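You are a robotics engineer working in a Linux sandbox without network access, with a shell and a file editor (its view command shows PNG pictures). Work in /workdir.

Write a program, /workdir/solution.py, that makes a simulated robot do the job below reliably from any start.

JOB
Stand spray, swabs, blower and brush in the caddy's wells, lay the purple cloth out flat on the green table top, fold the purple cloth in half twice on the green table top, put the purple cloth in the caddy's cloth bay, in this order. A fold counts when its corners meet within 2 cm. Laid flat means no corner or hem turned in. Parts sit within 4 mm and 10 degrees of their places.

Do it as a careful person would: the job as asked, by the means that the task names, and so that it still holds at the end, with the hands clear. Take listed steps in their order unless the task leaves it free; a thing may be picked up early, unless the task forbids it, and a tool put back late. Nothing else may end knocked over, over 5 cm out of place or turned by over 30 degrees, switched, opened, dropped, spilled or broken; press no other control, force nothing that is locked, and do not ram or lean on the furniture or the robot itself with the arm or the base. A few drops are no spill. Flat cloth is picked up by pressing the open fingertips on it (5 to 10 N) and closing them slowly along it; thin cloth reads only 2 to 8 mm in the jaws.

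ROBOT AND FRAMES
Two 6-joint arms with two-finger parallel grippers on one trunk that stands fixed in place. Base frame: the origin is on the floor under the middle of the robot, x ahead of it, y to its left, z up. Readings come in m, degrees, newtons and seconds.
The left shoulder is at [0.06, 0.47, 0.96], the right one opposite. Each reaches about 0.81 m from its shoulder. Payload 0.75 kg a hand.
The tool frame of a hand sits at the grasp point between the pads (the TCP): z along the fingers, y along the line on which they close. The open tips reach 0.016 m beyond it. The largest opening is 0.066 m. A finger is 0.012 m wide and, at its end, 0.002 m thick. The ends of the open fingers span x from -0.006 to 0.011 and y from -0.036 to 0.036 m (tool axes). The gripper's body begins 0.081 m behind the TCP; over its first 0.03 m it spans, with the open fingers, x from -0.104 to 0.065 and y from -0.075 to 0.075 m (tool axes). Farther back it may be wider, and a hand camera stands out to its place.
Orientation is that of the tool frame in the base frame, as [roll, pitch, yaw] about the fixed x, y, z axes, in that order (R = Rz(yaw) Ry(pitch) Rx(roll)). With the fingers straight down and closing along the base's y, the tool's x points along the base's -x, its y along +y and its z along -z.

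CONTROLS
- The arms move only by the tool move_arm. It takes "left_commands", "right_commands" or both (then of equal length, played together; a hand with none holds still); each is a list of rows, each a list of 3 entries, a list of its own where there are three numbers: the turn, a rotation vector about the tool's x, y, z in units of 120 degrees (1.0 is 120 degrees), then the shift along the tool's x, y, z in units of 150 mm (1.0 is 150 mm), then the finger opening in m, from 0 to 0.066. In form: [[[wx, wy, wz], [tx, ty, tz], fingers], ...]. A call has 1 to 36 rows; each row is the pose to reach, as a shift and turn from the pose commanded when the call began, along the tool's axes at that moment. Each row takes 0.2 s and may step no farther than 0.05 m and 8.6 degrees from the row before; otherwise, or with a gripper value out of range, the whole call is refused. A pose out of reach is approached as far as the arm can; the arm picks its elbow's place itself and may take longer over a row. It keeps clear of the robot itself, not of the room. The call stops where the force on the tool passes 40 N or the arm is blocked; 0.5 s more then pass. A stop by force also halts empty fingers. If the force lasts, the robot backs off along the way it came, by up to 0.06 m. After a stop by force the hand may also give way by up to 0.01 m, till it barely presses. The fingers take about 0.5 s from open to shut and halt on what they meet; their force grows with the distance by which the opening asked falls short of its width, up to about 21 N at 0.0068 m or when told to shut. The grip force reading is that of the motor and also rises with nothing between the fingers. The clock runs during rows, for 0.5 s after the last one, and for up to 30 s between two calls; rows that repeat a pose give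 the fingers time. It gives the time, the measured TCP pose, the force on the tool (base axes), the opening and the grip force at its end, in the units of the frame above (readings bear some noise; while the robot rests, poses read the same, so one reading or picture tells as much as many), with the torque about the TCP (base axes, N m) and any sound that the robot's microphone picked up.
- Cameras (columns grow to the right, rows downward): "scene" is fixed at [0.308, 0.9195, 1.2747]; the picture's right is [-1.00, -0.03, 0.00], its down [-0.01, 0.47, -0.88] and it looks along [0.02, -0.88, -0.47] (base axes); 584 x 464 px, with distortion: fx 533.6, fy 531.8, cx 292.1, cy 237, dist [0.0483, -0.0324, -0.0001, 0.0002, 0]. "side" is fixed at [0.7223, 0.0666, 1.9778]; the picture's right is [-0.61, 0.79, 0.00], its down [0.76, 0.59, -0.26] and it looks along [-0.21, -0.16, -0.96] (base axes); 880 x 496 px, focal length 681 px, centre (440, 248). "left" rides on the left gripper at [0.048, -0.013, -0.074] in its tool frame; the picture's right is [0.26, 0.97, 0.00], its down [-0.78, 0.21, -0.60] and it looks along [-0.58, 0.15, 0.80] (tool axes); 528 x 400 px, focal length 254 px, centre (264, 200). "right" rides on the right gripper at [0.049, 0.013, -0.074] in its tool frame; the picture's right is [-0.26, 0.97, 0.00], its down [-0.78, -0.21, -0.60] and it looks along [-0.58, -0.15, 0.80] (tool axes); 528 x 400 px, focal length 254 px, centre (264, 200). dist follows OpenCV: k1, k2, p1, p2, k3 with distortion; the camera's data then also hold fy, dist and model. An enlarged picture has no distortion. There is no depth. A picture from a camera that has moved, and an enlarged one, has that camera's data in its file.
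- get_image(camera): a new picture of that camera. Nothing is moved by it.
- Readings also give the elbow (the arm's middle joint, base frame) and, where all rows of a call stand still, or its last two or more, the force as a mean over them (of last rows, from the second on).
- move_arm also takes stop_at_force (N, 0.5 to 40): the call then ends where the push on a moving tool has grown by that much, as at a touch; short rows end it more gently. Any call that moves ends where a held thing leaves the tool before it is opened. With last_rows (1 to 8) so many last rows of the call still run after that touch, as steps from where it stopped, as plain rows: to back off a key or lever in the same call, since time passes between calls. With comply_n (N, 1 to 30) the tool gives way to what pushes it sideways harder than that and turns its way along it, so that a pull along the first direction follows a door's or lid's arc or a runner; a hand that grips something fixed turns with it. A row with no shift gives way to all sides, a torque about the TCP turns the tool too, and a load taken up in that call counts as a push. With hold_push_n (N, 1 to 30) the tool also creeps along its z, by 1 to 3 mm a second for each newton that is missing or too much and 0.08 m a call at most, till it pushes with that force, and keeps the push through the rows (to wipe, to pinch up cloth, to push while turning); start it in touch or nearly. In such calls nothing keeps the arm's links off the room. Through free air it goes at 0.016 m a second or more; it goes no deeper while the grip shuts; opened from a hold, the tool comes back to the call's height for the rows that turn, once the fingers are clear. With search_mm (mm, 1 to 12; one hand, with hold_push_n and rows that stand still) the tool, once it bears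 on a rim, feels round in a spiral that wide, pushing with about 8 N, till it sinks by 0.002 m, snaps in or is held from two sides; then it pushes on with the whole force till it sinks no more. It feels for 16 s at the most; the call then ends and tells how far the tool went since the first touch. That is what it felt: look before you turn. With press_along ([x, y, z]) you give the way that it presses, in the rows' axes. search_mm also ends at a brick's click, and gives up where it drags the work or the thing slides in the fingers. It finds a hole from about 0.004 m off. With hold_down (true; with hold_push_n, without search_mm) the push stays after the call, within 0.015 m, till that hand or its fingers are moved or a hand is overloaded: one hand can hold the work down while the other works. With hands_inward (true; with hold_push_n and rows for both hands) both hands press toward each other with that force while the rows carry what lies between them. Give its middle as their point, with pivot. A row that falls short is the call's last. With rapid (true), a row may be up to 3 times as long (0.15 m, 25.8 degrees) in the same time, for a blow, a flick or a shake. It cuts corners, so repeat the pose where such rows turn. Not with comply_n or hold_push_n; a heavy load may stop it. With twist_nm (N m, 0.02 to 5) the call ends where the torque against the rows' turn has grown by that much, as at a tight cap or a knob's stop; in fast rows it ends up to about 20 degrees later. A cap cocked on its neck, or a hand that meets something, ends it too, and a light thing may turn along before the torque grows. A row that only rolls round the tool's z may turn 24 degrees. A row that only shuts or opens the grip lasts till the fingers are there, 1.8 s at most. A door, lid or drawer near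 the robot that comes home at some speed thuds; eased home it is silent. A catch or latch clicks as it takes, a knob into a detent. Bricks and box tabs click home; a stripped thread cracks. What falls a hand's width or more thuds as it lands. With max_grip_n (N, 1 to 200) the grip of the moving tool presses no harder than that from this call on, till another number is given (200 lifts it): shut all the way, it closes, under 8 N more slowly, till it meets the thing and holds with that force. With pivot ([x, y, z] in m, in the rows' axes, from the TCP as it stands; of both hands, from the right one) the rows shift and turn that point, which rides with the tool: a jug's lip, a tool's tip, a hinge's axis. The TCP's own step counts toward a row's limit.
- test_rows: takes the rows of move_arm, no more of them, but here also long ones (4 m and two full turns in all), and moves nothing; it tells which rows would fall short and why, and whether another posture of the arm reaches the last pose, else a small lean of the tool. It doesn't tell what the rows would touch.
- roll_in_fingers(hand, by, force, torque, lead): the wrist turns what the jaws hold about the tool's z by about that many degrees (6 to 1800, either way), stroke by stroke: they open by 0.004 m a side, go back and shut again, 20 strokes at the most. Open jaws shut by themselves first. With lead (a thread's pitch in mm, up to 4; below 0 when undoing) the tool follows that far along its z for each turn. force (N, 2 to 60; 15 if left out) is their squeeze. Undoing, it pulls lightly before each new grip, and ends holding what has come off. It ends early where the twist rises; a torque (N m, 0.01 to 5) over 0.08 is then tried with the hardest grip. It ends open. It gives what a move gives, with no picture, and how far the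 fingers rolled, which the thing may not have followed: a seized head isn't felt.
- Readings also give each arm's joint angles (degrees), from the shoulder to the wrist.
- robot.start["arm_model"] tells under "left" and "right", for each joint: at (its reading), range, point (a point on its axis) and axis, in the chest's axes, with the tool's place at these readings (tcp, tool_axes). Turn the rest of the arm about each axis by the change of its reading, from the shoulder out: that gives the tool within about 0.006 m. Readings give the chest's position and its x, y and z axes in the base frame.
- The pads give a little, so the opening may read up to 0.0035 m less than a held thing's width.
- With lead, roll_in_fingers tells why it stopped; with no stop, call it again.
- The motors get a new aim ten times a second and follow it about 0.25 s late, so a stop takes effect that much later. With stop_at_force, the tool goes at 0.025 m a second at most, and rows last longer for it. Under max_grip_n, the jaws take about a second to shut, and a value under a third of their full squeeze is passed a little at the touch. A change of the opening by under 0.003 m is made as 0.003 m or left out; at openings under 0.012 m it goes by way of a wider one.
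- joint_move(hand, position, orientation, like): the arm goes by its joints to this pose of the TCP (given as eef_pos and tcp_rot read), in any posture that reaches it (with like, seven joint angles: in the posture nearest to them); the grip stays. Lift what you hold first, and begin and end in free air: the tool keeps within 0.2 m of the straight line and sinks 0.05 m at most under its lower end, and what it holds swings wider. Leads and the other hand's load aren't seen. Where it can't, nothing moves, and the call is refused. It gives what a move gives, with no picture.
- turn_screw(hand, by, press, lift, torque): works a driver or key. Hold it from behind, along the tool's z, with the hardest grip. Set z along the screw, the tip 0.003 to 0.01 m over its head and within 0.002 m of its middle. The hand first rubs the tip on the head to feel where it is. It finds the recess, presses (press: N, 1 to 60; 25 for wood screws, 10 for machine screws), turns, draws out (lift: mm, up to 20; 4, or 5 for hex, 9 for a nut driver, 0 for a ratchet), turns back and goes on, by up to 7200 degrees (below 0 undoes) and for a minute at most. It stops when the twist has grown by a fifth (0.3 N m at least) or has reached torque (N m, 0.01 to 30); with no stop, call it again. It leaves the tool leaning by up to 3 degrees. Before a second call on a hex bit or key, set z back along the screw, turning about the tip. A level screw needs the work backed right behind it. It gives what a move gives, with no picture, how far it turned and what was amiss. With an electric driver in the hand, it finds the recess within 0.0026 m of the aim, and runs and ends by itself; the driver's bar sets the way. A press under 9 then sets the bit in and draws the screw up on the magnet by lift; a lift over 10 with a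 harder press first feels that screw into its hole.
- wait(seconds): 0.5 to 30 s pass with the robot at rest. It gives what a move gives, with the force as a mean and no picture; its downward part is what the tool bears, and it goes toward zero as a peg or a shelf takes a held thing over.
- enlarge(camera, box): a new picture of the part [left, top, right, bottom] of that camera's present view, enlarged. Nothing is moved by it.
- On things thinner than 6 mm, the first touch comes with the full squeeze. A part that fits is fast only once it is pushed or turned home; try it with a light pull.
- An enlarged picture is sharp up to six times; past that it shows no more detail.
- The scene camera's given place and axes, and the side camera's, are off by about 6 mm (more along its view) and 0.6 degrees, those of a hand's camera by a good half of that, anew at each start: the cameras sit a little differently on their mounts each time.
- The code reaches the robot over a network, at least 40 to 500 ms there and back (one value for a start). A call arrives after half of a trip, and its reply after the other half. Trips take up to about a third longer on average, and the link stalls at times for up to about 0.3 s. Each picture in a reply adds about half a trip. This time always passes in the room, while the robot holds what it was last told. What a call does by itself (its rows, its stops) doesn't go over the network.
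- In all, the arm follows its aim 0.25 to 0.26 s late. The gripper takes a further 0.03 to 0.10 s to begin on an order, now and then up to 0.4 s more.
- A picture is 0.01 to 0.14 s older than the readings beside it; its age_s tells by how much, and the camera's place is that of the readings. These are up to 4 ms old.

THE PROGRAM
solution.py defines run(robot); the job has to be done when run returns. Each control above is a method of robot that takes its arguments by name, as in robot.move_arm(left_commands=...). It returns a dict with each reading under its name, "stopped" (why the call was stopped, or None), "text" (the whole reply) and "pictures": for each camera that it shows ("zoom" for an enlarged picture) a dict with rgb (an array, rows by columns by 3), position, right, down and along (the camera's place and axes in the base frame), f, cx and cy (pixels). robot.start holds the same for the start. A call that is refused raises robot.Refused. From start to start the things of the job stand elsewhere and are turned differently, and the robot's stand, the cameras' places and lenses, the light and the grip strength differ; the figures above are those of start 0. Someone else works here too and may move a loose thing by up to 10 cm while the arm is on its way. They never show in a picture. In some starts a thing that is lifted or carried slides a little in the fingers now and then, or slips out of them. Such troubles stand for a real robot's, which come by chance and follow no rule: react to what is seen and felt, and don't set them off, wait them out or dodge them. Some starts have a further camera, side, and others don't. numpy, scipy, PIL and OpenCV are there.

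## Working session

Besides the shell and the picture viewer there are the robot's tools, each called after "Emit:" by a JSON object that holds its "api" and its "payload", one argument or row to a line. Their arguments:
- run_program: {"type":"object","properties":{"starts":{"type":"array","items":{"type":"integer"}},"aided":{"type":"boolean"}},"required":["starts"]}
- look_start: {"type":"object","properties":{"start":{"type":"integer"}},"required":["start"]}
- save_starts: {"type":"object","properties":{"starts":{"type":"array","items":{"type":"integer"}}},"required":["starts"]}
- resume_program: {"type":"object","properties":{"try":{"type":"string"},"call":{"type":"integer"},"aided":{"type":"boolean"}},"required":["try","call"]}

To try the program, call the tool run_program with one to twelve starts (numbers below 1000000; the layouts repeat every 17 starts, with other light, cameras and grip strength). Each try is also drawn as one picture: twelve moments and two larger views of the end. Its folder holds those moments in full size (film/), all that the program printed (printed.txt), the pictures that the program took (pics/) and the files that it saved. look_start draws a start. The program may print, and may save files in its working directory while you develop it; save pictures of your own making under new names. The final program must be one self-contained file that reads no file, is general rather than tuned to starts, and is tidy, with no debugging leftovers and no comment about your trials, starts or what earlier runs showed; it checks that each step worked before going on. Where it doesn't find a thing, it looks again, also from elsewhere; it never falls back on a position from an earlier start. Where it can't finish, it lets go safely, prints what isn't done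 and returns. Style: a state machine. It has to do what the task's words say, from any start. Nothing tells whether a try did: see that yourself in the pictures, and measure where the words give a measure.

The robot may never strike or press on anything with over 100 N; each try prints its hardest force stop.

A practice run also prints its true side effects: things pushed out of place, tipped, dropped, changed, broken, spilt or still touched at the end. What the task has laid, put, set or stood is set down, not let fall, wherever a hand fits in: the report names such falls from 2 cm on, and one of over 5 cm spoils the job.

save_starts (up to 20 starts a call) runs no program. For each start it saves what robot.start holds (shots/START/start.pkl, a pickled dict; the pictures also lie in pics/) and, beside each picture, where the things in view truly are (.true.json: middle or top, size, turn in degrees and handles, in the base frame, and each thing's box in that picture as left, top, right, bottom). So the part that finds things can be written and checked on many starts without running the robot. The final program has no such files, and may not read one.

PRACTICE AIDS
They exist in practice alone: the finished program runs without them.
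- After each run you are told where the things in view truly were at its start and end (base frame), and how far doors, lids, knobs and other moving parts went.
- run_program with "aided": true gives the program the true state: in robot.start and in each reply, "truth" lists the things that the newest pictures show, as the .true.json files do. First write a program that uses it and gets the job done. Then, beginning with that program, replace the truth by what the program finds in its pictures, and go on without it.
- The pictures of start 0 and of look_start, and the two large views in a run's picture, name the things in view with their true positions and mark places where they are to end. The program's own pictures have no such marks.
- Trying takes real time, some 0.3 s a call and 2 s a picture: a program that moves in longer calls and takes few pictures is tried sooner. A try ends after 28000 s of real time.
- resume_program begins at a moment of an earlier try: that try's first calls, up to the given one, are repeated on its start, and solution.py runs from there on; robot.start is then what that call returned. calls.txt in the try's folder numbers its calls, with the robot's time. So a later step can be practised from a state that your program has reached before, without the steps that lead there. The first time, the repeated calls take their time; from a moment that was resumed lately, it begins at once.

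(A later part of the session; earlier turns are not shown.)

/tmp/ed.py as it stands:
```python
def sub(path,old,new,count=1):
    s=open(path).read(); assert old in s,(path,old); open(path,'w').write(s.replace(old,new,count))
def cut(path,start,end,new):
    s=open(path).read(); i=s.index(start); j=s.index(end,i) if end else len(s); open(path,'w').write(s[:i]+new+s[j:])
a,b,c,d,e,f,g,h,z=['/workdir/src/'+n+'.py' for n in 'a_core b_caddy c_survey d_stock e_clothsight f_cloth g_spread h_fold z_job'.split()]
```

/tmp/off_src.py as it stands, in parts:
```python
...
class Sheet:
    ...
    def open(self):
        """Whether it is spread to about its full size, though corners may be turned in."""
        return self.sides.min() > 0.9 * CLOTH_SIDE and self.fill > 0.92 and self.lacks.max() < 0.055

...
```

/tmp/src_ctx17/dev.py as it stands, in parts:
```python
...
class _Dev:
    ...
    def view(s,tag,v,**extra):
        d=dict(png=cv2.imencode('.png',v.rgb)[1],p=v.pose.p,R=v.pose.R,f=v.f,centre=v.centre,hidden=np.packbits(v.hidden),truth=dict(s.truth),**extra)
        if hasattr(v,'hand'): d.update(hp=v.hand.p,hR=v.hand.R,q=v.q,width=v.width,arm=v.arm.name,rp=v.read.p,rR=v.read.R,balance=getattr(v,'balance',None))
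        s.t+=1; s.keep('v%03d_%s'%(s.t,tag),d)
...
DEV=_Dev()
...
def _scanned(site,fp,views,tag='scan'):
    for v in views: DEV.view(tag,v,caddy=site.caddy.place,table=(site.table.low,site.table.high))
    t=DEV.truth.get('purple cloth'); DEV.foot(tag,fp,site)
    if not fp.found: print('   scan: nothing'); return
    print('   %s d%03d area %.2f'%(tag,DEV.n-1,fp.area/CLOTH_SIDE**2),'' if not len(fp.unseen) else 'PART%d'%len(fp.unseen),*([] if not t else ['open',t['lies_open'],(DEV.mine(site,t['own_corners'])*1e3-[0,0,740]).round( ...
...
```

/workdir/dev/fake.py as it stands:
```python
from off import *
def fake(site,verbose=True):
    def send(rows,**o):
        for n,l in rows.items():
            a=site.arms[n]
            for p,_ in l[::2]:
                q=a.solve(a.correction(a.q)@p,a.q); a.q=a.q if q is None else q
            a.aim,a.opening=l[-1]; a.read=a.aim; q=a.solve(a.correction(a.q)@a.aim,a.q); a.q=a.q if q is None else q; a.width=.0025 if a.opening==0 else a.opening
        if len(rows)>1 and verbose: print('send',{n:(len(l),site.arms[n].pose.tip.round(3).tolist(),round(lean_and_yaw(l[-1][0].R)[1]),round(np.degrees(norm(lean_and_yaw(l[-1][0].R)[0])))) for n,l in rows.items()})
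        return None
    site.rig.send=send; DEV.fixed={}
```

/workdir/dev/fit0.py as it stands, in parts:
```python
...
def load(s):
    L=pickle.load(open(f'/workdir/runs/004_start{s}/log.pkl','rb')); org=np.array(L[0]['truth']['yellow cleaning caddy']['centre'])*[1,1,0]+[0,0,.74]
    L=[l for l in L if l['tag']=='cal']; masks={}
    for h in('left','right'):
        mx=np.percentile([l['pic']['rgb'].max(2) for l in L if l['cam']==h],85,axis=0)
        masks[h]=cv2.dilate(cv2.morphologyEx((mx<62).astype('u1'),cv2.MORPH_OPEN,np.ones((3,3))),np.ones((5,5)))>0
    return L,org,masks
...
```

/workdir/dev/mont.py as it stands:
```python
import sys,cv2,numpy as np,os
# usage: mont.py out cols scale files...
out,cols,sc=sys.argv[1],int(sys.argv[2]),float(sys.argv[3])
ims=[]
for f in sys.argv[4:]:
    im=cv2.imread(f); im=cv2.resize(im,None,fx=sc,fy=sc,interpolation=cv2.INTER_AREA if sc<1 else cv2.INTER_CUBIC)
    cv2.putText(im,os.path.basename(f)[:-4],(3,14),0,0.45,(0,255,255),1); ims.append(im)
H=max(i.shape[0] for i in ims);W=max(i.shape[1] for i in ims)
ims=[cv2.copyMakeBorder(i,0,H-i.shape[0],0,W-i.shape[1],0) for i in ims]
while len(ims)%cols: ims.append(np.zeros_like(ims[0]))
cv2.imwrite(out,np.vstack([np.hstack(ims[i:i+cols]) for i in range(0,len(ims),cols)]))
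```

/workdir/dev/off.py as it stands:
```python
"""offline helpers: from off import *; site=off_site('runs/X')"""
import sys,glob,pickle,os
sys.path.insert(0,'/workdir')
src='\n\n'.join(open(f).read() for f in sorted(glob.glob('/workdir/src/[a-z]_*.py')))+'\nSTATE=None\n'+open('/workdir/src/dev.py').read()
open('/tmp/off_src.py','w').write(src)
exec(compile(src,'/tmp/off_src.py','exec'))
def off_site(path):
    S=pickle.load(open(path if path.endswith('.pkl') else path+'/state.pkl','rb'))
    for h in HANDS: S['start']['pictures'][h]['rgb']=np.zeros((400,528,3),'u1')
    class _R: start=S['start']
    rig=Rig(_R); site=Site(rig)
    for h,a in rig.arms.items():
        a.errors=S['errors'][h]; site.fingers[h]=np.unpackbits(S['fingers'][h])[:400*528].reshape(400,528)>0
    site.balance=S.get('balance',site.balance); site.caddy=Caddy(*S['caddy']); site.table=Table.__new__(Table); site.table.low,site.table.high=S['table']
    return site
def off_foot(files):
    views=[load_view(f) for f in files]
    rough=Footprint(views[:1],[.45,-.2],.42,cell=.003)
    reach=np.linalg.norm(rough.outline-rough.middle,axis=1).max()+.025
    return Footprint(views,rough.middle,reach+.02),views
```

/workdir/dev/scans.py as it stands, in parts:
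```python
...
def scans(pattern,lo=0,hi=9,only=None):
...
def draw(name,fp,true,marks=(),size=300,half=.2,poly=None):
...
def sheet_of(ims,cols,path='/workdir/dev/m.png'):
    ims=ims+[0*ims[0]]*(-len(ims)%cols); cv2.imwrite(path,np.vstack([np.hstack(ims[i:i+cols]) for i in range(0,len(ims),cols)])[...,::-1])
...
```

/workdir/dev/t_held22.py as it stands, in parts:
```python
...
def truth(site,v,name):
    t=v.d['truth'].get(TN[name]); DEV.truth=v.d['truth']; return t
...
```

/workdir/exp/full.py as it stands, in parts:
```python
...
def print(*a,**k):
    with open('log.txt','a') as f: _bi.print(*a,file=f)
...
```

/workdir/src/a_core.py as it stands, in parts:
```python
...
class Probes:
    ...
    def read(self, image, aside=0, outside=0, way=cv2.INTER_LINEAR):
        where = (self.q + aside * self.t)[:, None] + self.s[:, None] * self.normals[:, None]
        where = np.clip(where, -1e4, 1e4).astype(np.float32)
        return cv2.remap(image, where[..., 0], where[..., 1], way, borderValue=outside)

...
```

```bash
cd /workdir && for r in runs/084_start* runs/077_start*; do echo == $r; grep -A14 -E "^(fold|stow) " $r/log.txt | grep -E "^(fold|stow|trouble)|sheet|widths" | cut -c1-170; done | head -150
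```

```text
== runs/084_start17
== runs/084_start18
fold  call 382 t 757.4 real 37.2
     sheet [315, 315, 301, 306] fill 1.01 lacks [2, 7, 4, 4] raised [1, 0, 1, 1] at [279, -361] pairs [299, 305, 307, 309, 430, 432]
   widths [0.0018, 0.0021]
     sheet [151, 320, 165, 329] fill 1.00 lacks [4, 0, -1, 15] raised [0, 4, 2, 1] at [298, -228] pairs [13, 31, 298, 307, 316, 326]
fold  call 434 t 866.0 real 40.9
   widths [0.0021, 0.0088]
     sheet [205, 163, 163, 164] fill 0.97 lacks [27, 9, 5, 1] raised [3, 4, 4, 2] at [336, -214] pairs [37, 60, 60, 69, 101, 121]
== runs/084_start19
fold  call 394 t 698.8 real 31.4
     sheet [311, 320, 300, 296] fill 0.99 lacks [1, 6, 13, 2] raised [3, 1, 2, 1] at [358, -314] pairs [296, 297, 304, 307, 424, 428]
trouble: a hand got no hold of the cloth
     sheet [307, 309, 291, 306] fill 1.01 lacks [1, 6, 2, 3] raised [3, 1, 1, 1] at [362, -303] pairs [294, 300, 301, 307, 424, 426]
fold  call 594 t 1126.6 real 46.0
trouble: a hand got no hold of the cloth
     sheet [309, 308, 310, 278] fill 1.00 lacks [3, 9, 4, 2] raised [2, 2, 3, 3] at [389, -304] pairs [279, 301, 303, 311, 420, 424]
== runs/084_start20
== runs/084_start21
== runs/084_start22
fold  call 342 t 646.3 real 30.1
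trouble: a hand got no hold of the cloth
     sheet [304, 317, 304, 306] fill 1.00 lacks [1, 2, 7, 2] raised [3, 0, 2, 1] at [321, -310] pairs [296, 302, 309, 310, 429, 431]
fold  call 379 t 712.9 real 32.3
trouble: a hand got no hold of the cloth
     sheet [307, 288, 317, 301] fill 1.00 lacks [5, -2, 3, 7] raised [1, 2, 0, 2] at [324, -310] pairs [277, 300, 310, 315, 422, 429]
== runs/084_start23
fold  call 292 t 529.6 real 24.5
     sheet [302, 307, 315, 307] fill 0.99 lacks [5, 1, 15, 5] raised [3, 0, 5, 2] at [257, -344] pairs [299, 302, 302, 304, 421, 432]
   widths [0.0017, 0.0015]
     sheet [159, 315, 148, 311] fill 1.00 lacks [8, -1, -1, 1] raised [6, 2, 1, 4] at [274, -210] pairs [3, 32, 298, 301, 314, 316]
fold  call 339 t 616.1 real 28.7
   widths [0.0024, 0.0029]
     sheet [156, 156, 159, 156] fill 1.01 lacks [4, 3, 5, 2] raised [5, 2, 6, 4] at [287, -214] pairs [12, 14, 19, 30, 32, 33]
stow  call 374 t 686.5 real 32.7
   widths [0.0026, 0.0031]
     sheet [171, 154, 156, 151] fill 0.99 lacks [7, 15, 10, 3] raised [4, 5, 4, 3] at [389, -16] pairs [4, 13, 14, 36, 36, 39]
== runs/084_start25
== runs/084_start27
== runs/084_start29
== runs/084_start30
fold  call 272 t 510.6 real 23.7
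     sheet [313, 312, 308, 296] fill 1.00 lacks [3, 11, 3, -1] raised [1, 4, 1, 2] at [326, -306] pairs [297, 302, 307, 312, 425, 436]
   widths [0.0016, 0.0019]
     sheet [156, 315, 153, 309] fill 1.01 lacks [1, -1, 1, 3] raised [4, 2, 1, 2] at [362, -162] pairs [5, 18, 301, 304, 306, 309]
fold  call 321 t 607.8 real 28.3
   widths [0.0024, 0.0024]
     sheet [162, 156, 157, 174] fill 1.00 lacks [15, -1, 1, 2] raised [1, 1, 2, 2] at [379, -161] pairs [14, 21, 34, 34, 42, 59]
stow  call 355 t 675.9 real 32.8
   widths [0.0024, 0.0024]
     sheet [178, 151, 155, 168] fill 0.96 lacks [31, -3, 1, -1] raised [2, 1, 4, 10] at [472, 40] pairs [7, 30, 37, 41, 67, 69]
== runs/084_start31
== runs/077_start17
== runs/077_start18
fold  call 286 t 532.4 real 18.8
fold  call 325 t 608.5 real 22.0
stow  call 376 t 692.7 real 26.6
== runs/077_start19
fold  call 326 t 570.4 real 20.2
fold  call 368 t 644.3 real 23.4
stow  call 418 t 729.5 real 27.8
== runs/077_start20
fold  call 227 t 426.4 real 13.9
   widths [0.0019, 0.0019]
fold  call 264 t 504.7 real 17.0
stow  call 314 t 598.0 real 22.2
== runs/077_start21
fold  call 295 t 532.0 real 21.5
fold  call 337 t 611.2 real 25.3
stow  call 390 t 700.4 real 31.1
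== runs/077_start22
fold  call 343 t 675.7 real 27.8
   widths [0.0018, 0.0018]
fold  call 383 t 751.2 real 31.1
stow  call 438 t 843.5 real 36.6
== runs/077_start23
== runs/077_start25
== runs/077_start27
== runs/077_start29
fold  call 246 t 449.3 real 16.3
     sheet [301, 304, 315, 312] fill 1.01 lacks [-4, 1, 2, 8] raised [3, 4, 0, 1] at [252, -315] pairs [301, 309, 311, 312, 428, 444]
fold  call 292 t 541.9 real 19.4
== runs/077_start30
== runs/077_start31
fold  call 440 t 904.2 real 34.4
   widths [0.0019, 0.0019]
fold  call 476 t 975.7 real 39.2
stow  call 528 t 1058.9 real 48.8
```

```bash
cd /workdir && cat dev/sp.py; python dev/sp.py $(cd runs; ls -d 084_start*) | cut -c1-1500
```

```text
import sys,re
for r in sys.argv[1:]:
    out=[]; L=open('runs/%s/log.txt'%r).read(); L=L[L.find('\ninspect'):]
    for l in L.splitlines():
        m=re.match(r'   scan (d\d+) area ([\d.]+) (\S*) ?open ([\d.]+)',l)
        if m: out.append('[%s %s/%s%s]'%(m[1][2:],m[2][1:] if m[2][0]=='0' else m[2],m[4].lstrip('0'),'P' if m[3] else ''))
        m=re.match(r'   pair (\S+) q(\S+) (\S+) q(\S+) True',l)
        if m: out.append(m[1]+m[3])
        if l.startswith('   shift'): out.append('sh')
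        m=re.match(r'   laid (\w+)',l)
        if m: out.append('LAY'+'o'*(m[1]=='True'))
        if l.startswith('   smoothed'): out.append('sm')
        if l.startswith('trouble'): out.append('!'+l[9:60]+'!')
        if re.match('(fold|stow|fetch|check_wells)',l): out.append(l.split()[0].upper())
    print(r[9:],' '.join(out[:60]))
17 [00 .24/.25] sh [01 .27/.28] #3+1#2+2 LAY !the right hand's way leads out of its reach! !the right hand's way leads out of its reach! !the right hand's way leads out of its reach! !the right hand's way leads out of its reach! !the right hand's way leads out of its reach! !the right hand's way leads out of its reach! !the right hand's way leads out of its reach! !the right hand's way leads out of its reach! !the right hand's way leads out of its reach! !the right hand's way leads out of its reach! !the right hand's way leads out of its reach! !the right hand's way leads out of its reach! !the right hand's way leads out of its reach! !the right hand's way leads out of its reach! !the right hand's way leads out of its reach! !the right hand's way leads out of its reach! !the right hand's way leads out of its reach! !the right hand's way leads out of its reach! !the right hand's way leads out of its reach! !the right hand's way leads out of its reach! !the right hand's way leads out of its reach! !the right hand's way leads out of its reach! !the right hand's way leads out of its reach! !the right hand's way leads out of its reach! !the right hand's way leads out of its reach! !the right hand's way leads out of its reach!
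18 [00 .23/.24] sh [01 .25/.26] sh [02 .31/.31] sh [03 .39/.39] #1+52#3+4 LAY [07 .69/.67] #1+72#0+36 LAY [11 .66/.64] sh [12 .78/.75] #2+6#1+89 LAYo [16 .75/.73] #3+10#2+11 LAY [20 1.01/.97] FOLD [21 1.00/.97] [25 .53/.52] FOLD [29 .30/.29] sh [30 .31/.31] #3+70#0+12
19 [00 .17/.19] sh [01 .19/.21] #3+23#2+5 LAY [05 .78/.76] sh [06 .78/.76] sh [07 .85/.83] sh [08 .91/.89] #0+6#3+55 LAYo [12 .75/.73] sh [13 .77/.75] #1+6#0+8 LAY [17 .99/.95] FOLD [18 .97/.94] !a hand got no hold of the cloth! [20 .96/.92] sh [21 .95/.92] sm [22 .94/.91] #2+5#1+4 LAY [26 .96/.93] sm [27 .97/.93] sh [28 .98/.95] #3+5#2+10 LAY [32 .99/.96] FOLD !a hand got no hold of the cloth! [34 .95/.91] sh [35 .98/.95] sm [36 .98/.95] #0+4#3+5
20 [00 .23/.24] sh [01 .26/.27] #0+9#3+2 LAY !the right hand was stopped on its way (the right ha! !the right hand was stopped on its way (the right ha! !the right hand was stopped on its way (the right ha! !the right hand was stopped on its way (the right ha! !the right hand was stopped on its way (the right ha! !the right hand was stopped on its way (the right ha! !the right hand was stopped on its way (the right ha! !the right hand was stopped on its way (the right ha! !the right hand was stopped on its way (the right ha! !the right hand was stopped on its way (the right ha! !the right hand was stopped on its way (the right ha! !the right hand was stopped on its way (the right ha! !the right hand was stopped on its way (the right ha! !the right hand was stopped on its way (the right ha! !the right hand was stopped on its way (the right ha! !the right hand was stopped on its way (the right ha! !the right hand was stopped on its way (the right ha! !the right hand was stopped on its way (the right ha! !the right hand was stopped on its way (the right ha! !the right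 hand was stopped on its way (the right ha! !the right hand was stopped on its way (the right ha! !the right hand was stopped on its way (the right ha! !the right hand was stopped on its way (the right ha! !the right hand was stopped on its way (the right ha! !the right hand was stopped on its way (the right ha! !the right hand was stopped on its way (the right ha!
21 
22 [00 .20/.22] sh [01 .22/.23] sh [02 .22/.23] #3+19#2+1 LAYo [06 .76/.74] sh [07 .76/.73] sh [08 .81/.79] #0+3#3+5 LAY [12 .91/.89] #1+4#0+3 LAY [16 1.00/.96] FOLD !a hand got no hold of the cloth! [18 .99/.95] FOLD !a hand got no hold of the cloth! [20 .96/.92] #2+4#1+4 LAY !the right hand's way leads out of its reach! !the right hand's way leads out of its reach! !the right hand's way leads out of its reach! !the right hand's way leads out of its reach! !the right hand's way leads out of its reach! !the right hand's way leads out of its reach! !the right hand's way leads out of its reach! !the right hand's way leads out of its reach! !the right hand's way leads out of its reach! !the right hand's way leads out of its reach! !the right hand's way leads out of its reach! !the right hand's way leads out of its reach! !the right hand's way leads out of its reach! !the right hand's way leads out of its reach! !the right hand's way leads out of its reach! !the right hand's way leads out of its reach! !the right hand's way leads out of its reach! !the right hand's way leads out of its reach! !the right hand's way leads out of its reach! !the right hand's way leads out of its reach! !the right hand's way leads out of its reach! !the right hand's way leads out of its reach! !the right hand's way leads out of its reach! !the right hand's way leads out of its reach!
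23 [00 .20/.21] sh [01 .23/.24] #0+1#3+72 LAY [05 .73/.71] #1+2#0+4 LAY [09 .99/.96] sm [10 .98/.96] sm [11 .98/.95] FOLD [12 .98/.95] [16 .50/.49] FOLD [20 .26/.26] STOW [24 .26/.26] CHECK_WELLS
25 [00 .25/.27] sh [01 .27/.28] sh [02 .32/.34] #0+6#2+84 LAY [06 .82/.81] sh [07 .88/.85] #0+6#3+119 LAYo !the right hand was stopped on its way (the right ha! !the right hand's way leads out of its reach! !the right hand's way leads out of its reach! !the right hand's way leads out of its reach! !the right hand's way leads out of its reach! !the right hand's way leads out of its reach! !the right hand's way leads out of its reach! !the right hand's way leads out of its reach! !the right hand's way leads out of its reach! !the right hand's way leads out of its reach! !the right hand's way leads out of its reach! !the right hand's way leads out of its reach! !the right hand's way leads out of its reach! !the right hand's way leads out of its reach! !the right hand's way leads out of its reach! !the right hand's way leads out of its reach! !the right hand's way leads out of its reach! !the right hand's way leads out of its reach! !the right hand's way leads out of its reach! !the right hand's way leads out of its reach! !the right hand's way leads out of its reach! !the right hand's way leads out of its reach! !the right hand's way leads out of its reach! !the right hand's way leads out of its reach! !the right hand's way leads out of its reach! !the right hand's way leads out of its reach!
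27 [00 .17/.19] sh [01 .19/.2] sh [02 .19/.2] #3+2#2+1 LAY !the right hand was stopped on its way (the right ha! !the right hand's way leads out of its reach! !the right hand's way leads out of its reach! !the right hand's way leads out of its reach! !the right hand's way leads out of its reach! !the right hand's way leads out of its reach! !the right hand's way leads out of its reach! !the right hand's way leads out of its reach! !the right hand's way leads out of its reach! !the right hand's way leads out of its reach! !the right hand's way leads out of its reach! !the right hand's way leads out of its reach! !the right hand's way leads out of its reach! !the right hand's way leads out of its reach! !the right hand's way leads out of its reach! !the right hand's way leads out of its reach! !the right hand's way leads out of its reach! !the right hand's way leads out of its reach! !the right hand's way leads out of its reach! !the right hand's way leads out of its reach! !the right hand's way leads out of its reach! !the right hand's way leads out of its reach! !the right hand's way leads out of its reach! !the right hand's way leads out of its reach! !the right hand's way leads out of its reach! !the right hand's way leads out of its reach!
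29 [00 .22/.24] sh [01 .26/.27] #0+3#3+48 LAYo !the right hand's way leads out of its reach! !the right hand's way leads out of its reach! !the right hand's way leads out of its reach! !the right hand's way leads out of its reach! !the right hand's way leads out of its reach! !the right hand's way leads out of its reach! !the right hand's way leads out of its reach! !the right hand's way leads out of its reach! !the right hand's way leads out of its reach! !the right hand's way leads out of its reach! !the right hand's way leads out of its reach! !the right hand's way leads out of its reach! !the right hand's way leads out of its reach! !the right hand's way leads out of its reach! !the right hand's way leads out of its reach! !the right hand's way leads out of its reach! !the right hand's way leads out of its reach! !the right hand's way leads out of its reach! !the right hand's way leads out of its reach! !the right hand's way leads out of its reach! !the right hand's way leads out of its reach! !the right hand's way leads out of its reach! !the right hand's way leads out of its reach! !the right hand's way leads out of its reach! !the right hand's way leads out of its reach!
30 [00 .20/.22] sh [01 .23/.24] #0+1#3+65 LAY [05 .76/.74] sh [06 .82/.81] sh [07 .83/.82] #1+2#0+1 LAY [11 .98/.95] FOLD [12 .98/.96] [16 .51/.49] FOLD [20 .27/.26] STOW [24 .26/.26] CHECK_WELLS !the right hand was stopped on its way (stopped in r! !the right hand was stopped on its way (stopped in r! !the right hand was stopped on its way (stopped in r! !the right hand was stopped on its way (stopped in r! !the right hand was stopped on its way (stopped in r! !the right hand was stopped on its way (stopped in r! !the right hand was stopped on its way (stopped in r!
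31 [00 .25/.26] sh [01 .28/.29] #0+4#3+87 LAY [05 .76/.75] #1+5#0+14 LAY [09 .96/.93] sm sm [10 .96/.93] #2+5#1+49 LAY [14 .81/.78] #3+56#2+33 LAY [18 .68/.66] #0+7#3+56 LAY [22 .77/.75] #1+70#0+4 LAY [26 .86/.83] sh [27 .92/.89] sm sm sm [28 .92/.89] sm sm [29 .91/.88] sh [30 .93/.9] #2+16#1+61 LAY [34 .88/.85] sm sm [35 .85/.82] #3+75#2+4 LAY
```

```bash
cd /workdir && cat dev/t_pairs.py dev/scans.py
```

```text
import sys,time; sys.path.insert(0,'/workdir/dev')
from scans import *
from fake import fake
ims=[]
for pat in sys.argv[3:]:
  for n,s,fp,t in scans(pat,lo=float(sys.argv[1]),hi=float(sys.argv[2])):
    sh=Sheet(fp)
    if .9<sh.fill<1.05 and fp.area<.53*.0961 and min(sh.sides)<.18: continue
    fake(s,False); H=ClothHands(s); S=Spreader(H); t0=time.time(); out=[]
    w=lambda c:'#%d+%d'%(np.linalg.norm(t[:,:2]-c.tip,axis=1).argmin(),1e3*np.linalg.norm(t[:,:2]-c.tip,axis=1).min())
    pick=None
    for a,b in S.choose_pairs(fp):
        ok=S.plan_pinches(a,b) is not None; by=None if ok else S.shift_for(fp,(a,b))
        out.append('%s,%s %s'%(w(a),w(b),'OK' if ok else by))
        if ok or by is not None: pick=(a.tip,b.tip); break
    print(n,'edge %.2f'%S.edge,' | '.join(out),'cpu %.1f'%(time.time()-t0),flush=True)
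    ims.append(draw(n,fp,t,marks=[pick] if pick else [],size=180,half=.21))
sheet_of(ims[:70],10)
"""all cloth scans of some runs: scans(globs) yields (name, site, footprint, true corners in my frame)"""
import sys; sys.path.insert(0,'/workdir/dev')
from off import *
def scans(pattern,lo=0,hi=9,only=None):
    for r in sorted(glob.glob(pattern)):
        if not os.path.exists(r+'/state.pkl'): continue
        site=off_site(r); files=sorted(glob.glob(r+'/v*_scan.pkl')); groups=[]
        for n in SHAPES: site.things[n]=Thing(n,site.caddy.well(n,Caddy.FLOOR_Z))
        for i in range(0,len(files)-2,3):
            if only is not None and i//3 not in only: continue
            cache='/tmp/sc/%s_%d.pkl'%(os.path.basename(r),i//3); os.makedirs('/tmp/sc',exist_ok=True)
            fp,views=off_foot(files[i:i+3])
            if not fp.found or not lo<=fp.area/.0961<=hi: continue
            DEV.truth=views[-1].d['truth']; t=DEV.truth.get('purple cloth')
            yield '%s:%d'%(os.path.basename(r).replace('start',''),i//3),site,fp,None if not t else DEV.mine(site,t['own_corners'])
def draw(name,fp,true,marks=(),size=300,half=.2,poly=None):
    im=np.clip(np.where(fp.seen[0][...,None],fp.pictures[0],fp.pictures[-1])*1.3,0,255).astype('u1')
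    k=size/(2*half); g=np.linspace(half,-half,size); P=np.stack(np.broadcast_arrays(fp.middle[0]+g[:,None],fp.middle[1]+g[None]),-1)
    im=np.ascontiguousarray(np.stack([fp.read(im[...,c],P) for c in range(3)],-1).astype('u1'))
    px=lambda p:(int((half-(p[1]-fp.middle[1]))*k),int((half-(p[0]-fp.middle[0]))*k))
    for p,b in list(zip(fp.outline,fp.blur))[::3]: cv2.circle(im,px(p),1,(255,255,255) if b<.003 else (255,128,0) if b<.006 else (255,0,0),-1)
    if poly is not None: cv2.polylines(im,[np.array([px(p) for p in poly])],True,(90,90,90),1)
    for i,p in enumerate([] if true is None else true): cv2.circle(im,px(p),4,(255,255,0),1); cv2.putText(im,str(i),(px(p)[0]+5,px(p)[1]+14),0,.5,(0,0,0),2)
    for c in fp.corners:
        if c.quality>.1: cv2.putText(im,'%d'%(c.quality*100),(px(c.tip)[0]-10,px(c.tip)[1]-5),0,.38,(255,0,0),1)
    for a,b in marks: cv2.arrowedLine(im,px(a),px(b),(0,255,255),2,tipLength=.07)
    cv2.putText(im,'%s %.2f'%(name,fp.area/.0961),(2,12),0,.42,(0,0,0),1); return im
def sheet_of(ims,cols,path='/workdir/dev/m.png'):
    ims=ims+[0*ims[0]]*(-len(ims)%cols); cv2.imwrite(path,np.vstack([np.hstack(ims[i:i+cols]) for i in range(0,len(ims),cols)])[...,::-1])
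if __name__=='__main__':
    sheet_of([draw(n,fp,t) for n,s,fp,t in scans(sys.argv[1],only=eval(sys.argv[2]))],6)
```

```bash
cd /workdir && python - <<'E'
exec(open('/tmp/ed.py').read())
cut('dev/scans.py',"        for i in range(0,len(files)-2,3):","def draw(",'''        last=None
        for f in files:
            d=pickle.load(open(f,'rb')); key=(str(d['truth'].get('purple cloth',{}).get('own_corners')),d.get('scan'))
            if key!=last or (not d['truth'] and d.get('scan') is None and len(groups[-1])==3): groups.append([])
            groups[-1].append(f); last=key
        for i,g in enumerate(groups):
            if only is not None and i not in only: continue
            cache='/tmp/sc/%s_%d.pkl'%(os.path.basename(r),i); os.makedirs('/tmp/sc',exist_ok=True)
            if os.path.exists(cache) and not lo<=pickle.load(open(cache,'rb'))<=hi: continue
            fp,views=off_foot(g); pickle.dump(fp.area/.0961,open(cache,'wb'))
            if not fp.found or not lo<=fp.area/.0961<=hi: continue
            DEV.truth=views[-1].d['truth']; t=DEV.truth.get('purple cloth')
            yield '%s:%d'%(os.path.basename(r).replace('start',''),i),site,fp,None if not t else DEV.mine(site,t['own_corners'])
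''')
sub('src/dev.py',"for v in views: DEV.view(tag,v,caddy","for v in views: DEV.view(tag,v,scan=DEV.n,caddy")
E
rm -rf /tmp/sc; cat > dev/t_mid.py <<'E'
import sys; sys.path.insert(0,'/workdir/dev')
from scans import *
ims=[]
for pat in sys.argv[3:]:
  for n,s,fp,t in scans(pat,lo=float(sys.argv[1]),hi=float(sys.argv[2])):
    ims.append(draw(n,fp,t,size=225,half=.22))
print(len(ims)); sheet_of(ims[:48],8)
E
time python dev/t_mid.py .56 .93 'runs/084_*' 'runs/077_*'
```

```text
71
real	0m36.841s
user	0m36.585s
sys	0m1.726s
```

View /workdir/dev/m.png

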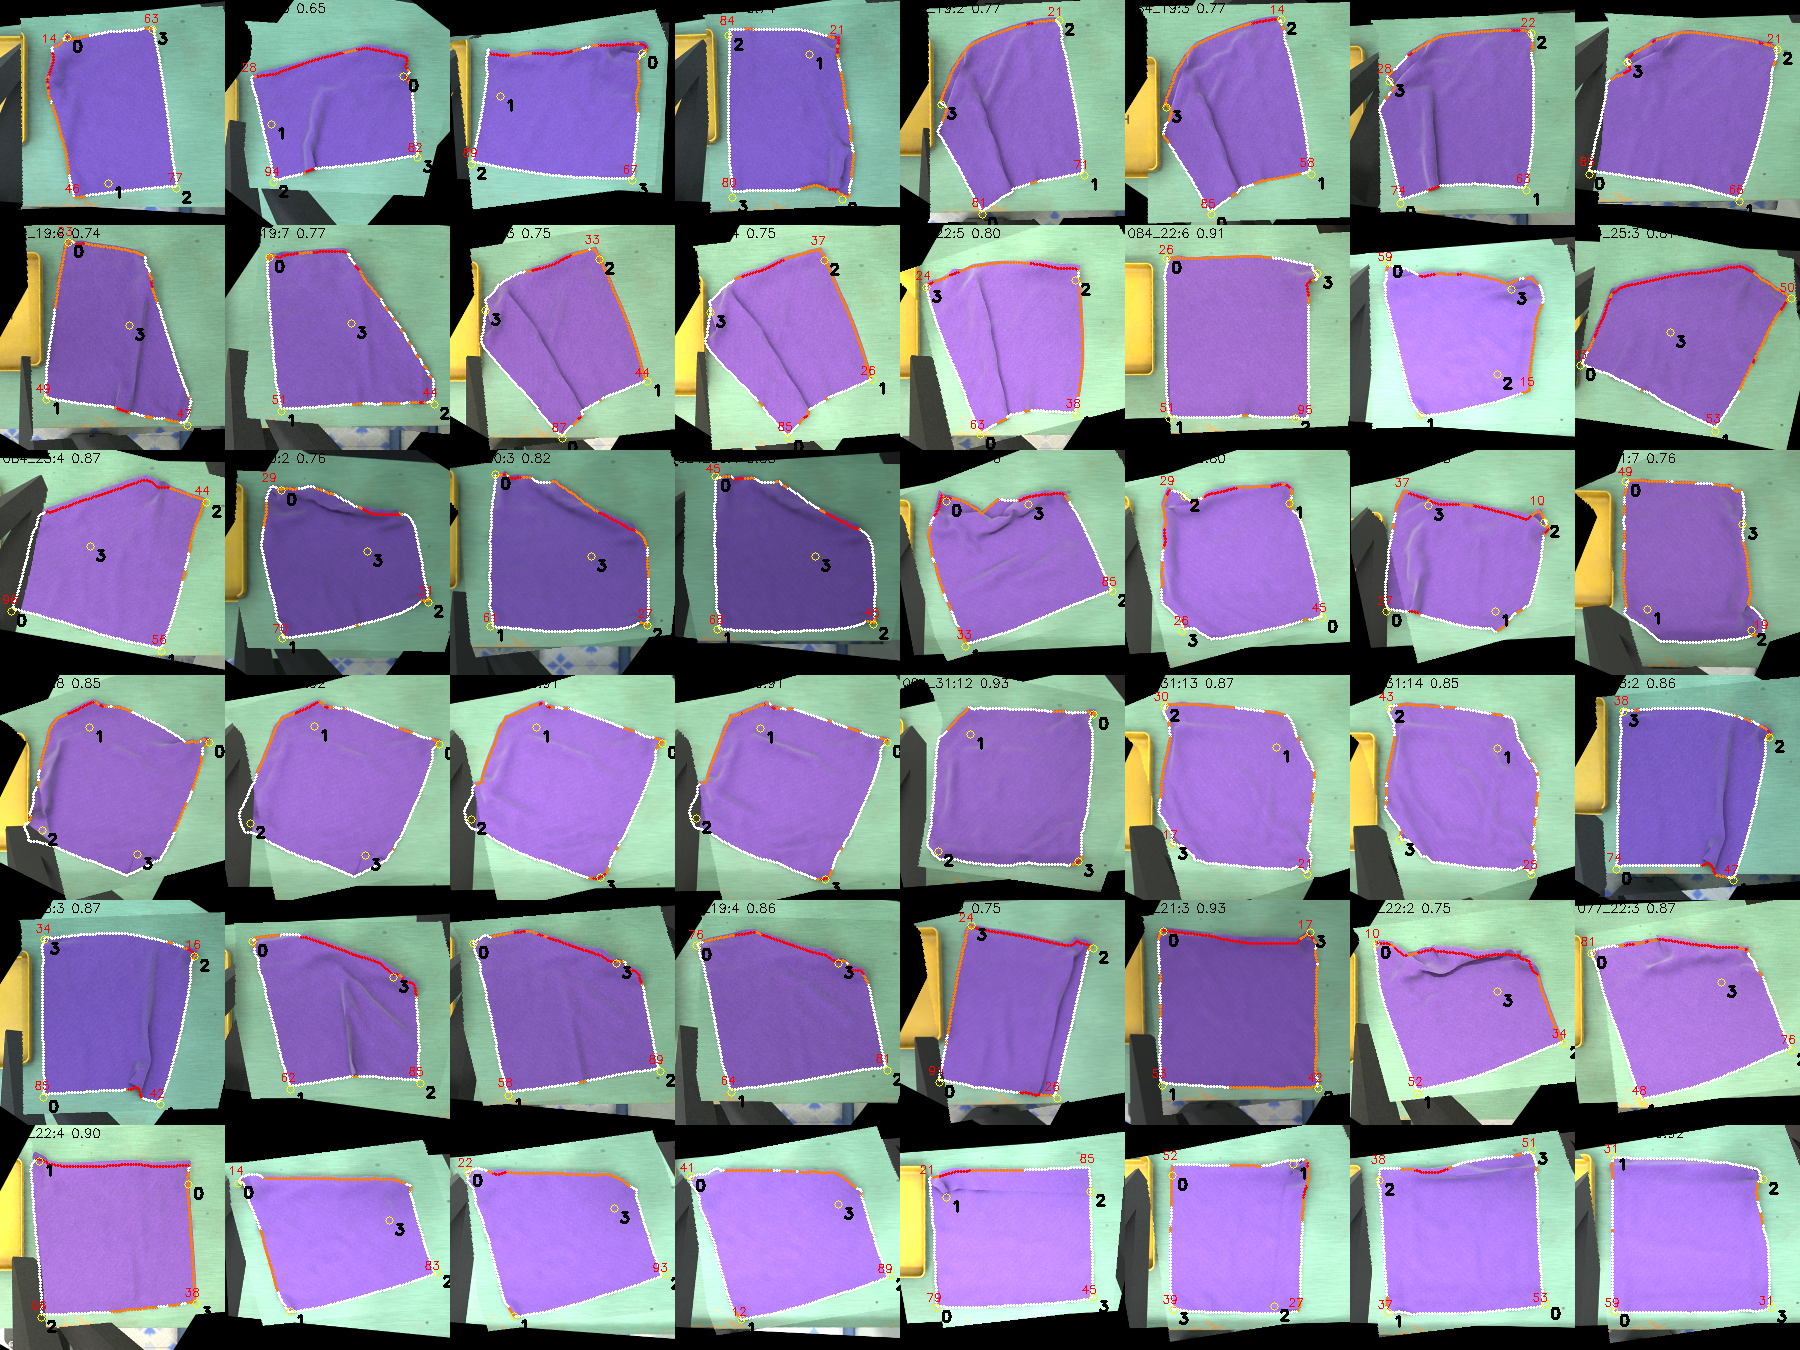

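```bash
cd /workdir && for r in 18 23 30; do grep -E "snap|scan d" runs/084_start$r/log.txt | grep -B3 -A5 "ridge" | cut -c1-170; done; python dev/mont.py dev/m.png 6 .7 runs/084_start18/d02[1-6]* runs/084_start23/d01[2-7]* runs/084_start30/d01[2-7]*
```

```text
  snap 19 unpinched [[0.276, -0.083, 0.602], [0.269, -0.382, 0.59], [0.428, -0.399, 0.742], [0.437, -0.084, 0.741]] 0.54 0.747 {}
   scan d020 area 1.01  open 0.97 [[309, -78, 1], [291, -381, 1], [600, -393, 1], [616, -89, 1]]
   scan d021 area 1.00  open 0.97 [[279, -51, 1], [269, -360, 1], [568, -372, 1], [585, -68, 1]]
  snap 22 ridge [[0.3, -0.051, 0.741], [0.288, -0.362, 0.741], [0.568, -0.372, 0.741], [0.578, -0.059, 0.741]] 0.9 0.76 {}
  snap 23 up [[0.452, -0.07, 0.75], [0.418, -0.373, 0.765], [0.435, -0.366, 0.764], [0.452, -0.055, 0.77]] 0.08 0.918 {}
  snap 24 down [[0.316, -0.224, 0.741], [0.622, -0.198, 0.742], [0.612, -0.189, 0.743], [0.296, -0.199, 0.742]] 0.48 0.778 {}
   scan d025 area 0.53  open 0.52 [[306, -224, 1], [612, -197, 2], [602, -189, 2], [286, -200, 2]]
  snap 26 ridge [[0.351, -0.231, 0.741], [0.606, -0.191, 0.743], [0.596, -0.185, 0.743], [0.318, -0.201, 0.745]] 0.46 0.767 {}
  snap 27 up [[0.455, -0.224, 0.783], [0.471, -0.187, 0.76], [0.48, -0.14, 0.741], [0.413, -0.135, 0.742]] 0.1 0.925 {}
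  snap 28 down [[0.461, -0.218, 0.753], [0.502, -0.175, 0.741], [0.513, -0.11, 0.753], [0.48, -0.12, 0.741]] 0.27 0.775 {}
   scan d029 area 0.30  open 0.29 [[451, -218, 13], [492, -176, 1], [504, -109, 11], [470, -120, 1]]
   scan d030 area 0.31  open 0.31 [[444, -255, 13], [471, -206, 1], [465, -131, 8], [446, -125, 1]]
   scan d010 area 0.98  open 0.96 [[582, -361, 10], [615, -56, 1], [308, -25, 1], [287, -316, 24]]
   scan d011 area 0.98  open 0.95 [[582, -361, 10], [615, -56, 1], [308, -25, 1], [285, -316, 21]]
   scan d012 area 0.98  open 0.95 [[573, -373, 9], [600, -72, 1], [298, -40, 1], [274, -337, 21]]
  snap 13 ridge [[0.549, -0.379, 0.748], [0.583, -0.071, 0.741], [0.3, -0.038, 0.741], [0.275, -0.343, 0.761]] 0.91 0.761 {}
  snap 14 up [[0.428, -0.367, 0.767], [0.44, -0.06, 0.758], [0.44, -0.058, 0.757], [0.394, -0.356, 0.764]] 0.08 0.918 {}
  snap 15 down [[0.584, -0.191, 0.741], [0.271, -0.212, 0.741], [0.268, -0.214, 0.741], [0.567, -0.19, 0.768]] 0.45 0.778 {}
   scan d016 area 0.50  open 0.49 [[591, -186, 1], [278, -213, 1], [276, -215, 1], [574, -185, 28]]
  snap 17 ridge [[0.556, -0.192, 0.741], [0.295, -0.205, 0.741], [0.292, -0.207, 0.741], [0.539, -0.191, 0.767]] 0.41 0.772 {}
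  snap 18 up [[0.428, -0.206, 0.778], [0.421, -0.191, 0.776], [0.416, -0.196, 0.777], [0.456, -0.195, 0.79]] 0.08 0.934 {}
  snap 19 down [[0.432, -0.199, 0.741], [0.426, -0.189, 0.741], [0.414, -0.197, 0.741], [0.427, -0.192, 0.771]] 0.23 0.784 {}
   scan d020 area 0.26  open 0.26 [[441, -198, 1], [434, -188, 1], [422, -196, 1], [435, -190, 31]]
  snap 21 ridge [[0.414, -0.199, 0.741], [0.409, -0.19, 0.741], [0.4, -0.199, 0.741], [0.402, -0.19, 0.772]] 0.23 0.773 {}
  snap 22 up [[0.293, -0.213, 0.776], [0.294, -0.196, 0.773], [0.295, -0.2, 0.774], [0.322, -0.205, 0.788]] 0.08 0.929 {}
  snap 23 down [[0.529, -0.006, 0.745], [0.526, 0.008, 0.745], [0.523, 0.005, 0.745], [0.517, 0.007, 0.779]] 0.23 0.784 {}
   scan d024 area 0.26  open 0.26 [[537, -3, 5], [534, 11, 5], [531, 8, 5], [524, 9, 40]]
  snap 10 unpinched [[0.511, -0.319, 0.749], [0.526, -0.01, 0.741], [0.321, -0.013, 0.633], [0.33, -0.298, 0.623]] 0.63 0.751 {}
   scan d011 area 0.98  open 0.95 [[675, -311, 9], [697, -10, 1], [384, -5, 1], [367, -298, 3]]
   scan d012 area 0.98  open 0.96 [[633, -316, 9], [656, -19, 1], [344, -4, 1], [326, -305, 3]]
  snap 13 ridge [[0.614, -0.324, 0.749], [0.636, -0.014, 0.741], [0.349, -0.005, 0.741], [0.33, -0.308, 0.743]] 0.91 0.756 {}
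  snap 14 up [[0.489, -0.32, 0.768], [0.507, -0.013, 0.756], [0.477, -0.017, 0.76], [0.48, -0.317, 0.761]] 0.1 0.919 {}
  snap 15 down [[0.664, -0.138, 0.741], [0.356, -0.162, 0.741], [0.36, -0.161, 0.742], [0.663, -0.154, 0.749]] 0.47 0.786 {}
   scan d016 area 0.51  open 0.49 [[669, -134, 1], [361, -160, 1], [366, -159, 2], [667, -150, 9]]
  snap 17 ridge [[0.65, -0.122, 0.744], [0.383, -0.16, 0.741], [0.389, -0.159, 0.742], [0.64, -0.144, 0.743]] 0.42 0.772 {}
  snap 18 up [[0.515, -0.127, 0.757], [0.496, -0.159, 0.779], [0.495, -0.158, 0.786], [0.51, -0.158, 0.781]] 0.06 0.934 {}
  snap 19 down [[0.544, -0.126, 0.748], [0.513, -0.153, 0.741], [0.494, -0.157, 0.75], [0.528, -0.154, 0.744]] 0.23 0.786 {}
   scan d020 area 0.27  open 0.26 [[551, -124, 8], [520, -151, 1], [501, -155, 10], [534, -153, 4]]
  snap 21 ridge [[0.543, -0.129, 0.746], [0.511, -0.158, 0.742], [0.492, -0.16, 0.75], [0.52, -0.157, 0.751]] 0.24 0.767 {}
  snap 22 up [[0.416, -0.123, 0.754], [0.399, -0.158, 0.774], [0.397, -0.154, 0.785], [0.412, -0.158, 0.776]] 0.06 0.926 {}
  snap 23 down [[0.623, 0.07, 0.752], [0.571, 0.03, 0.76], [0.565, 0.034, 0.758], [0.603, 0.047, 0.755]] 0.23 0.776 {}
   scan d024 area 0.26  open 0.26 [[631, 72, 12], [579, 31, 19], [573, 35, 17], [611, 49, 13]]
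```

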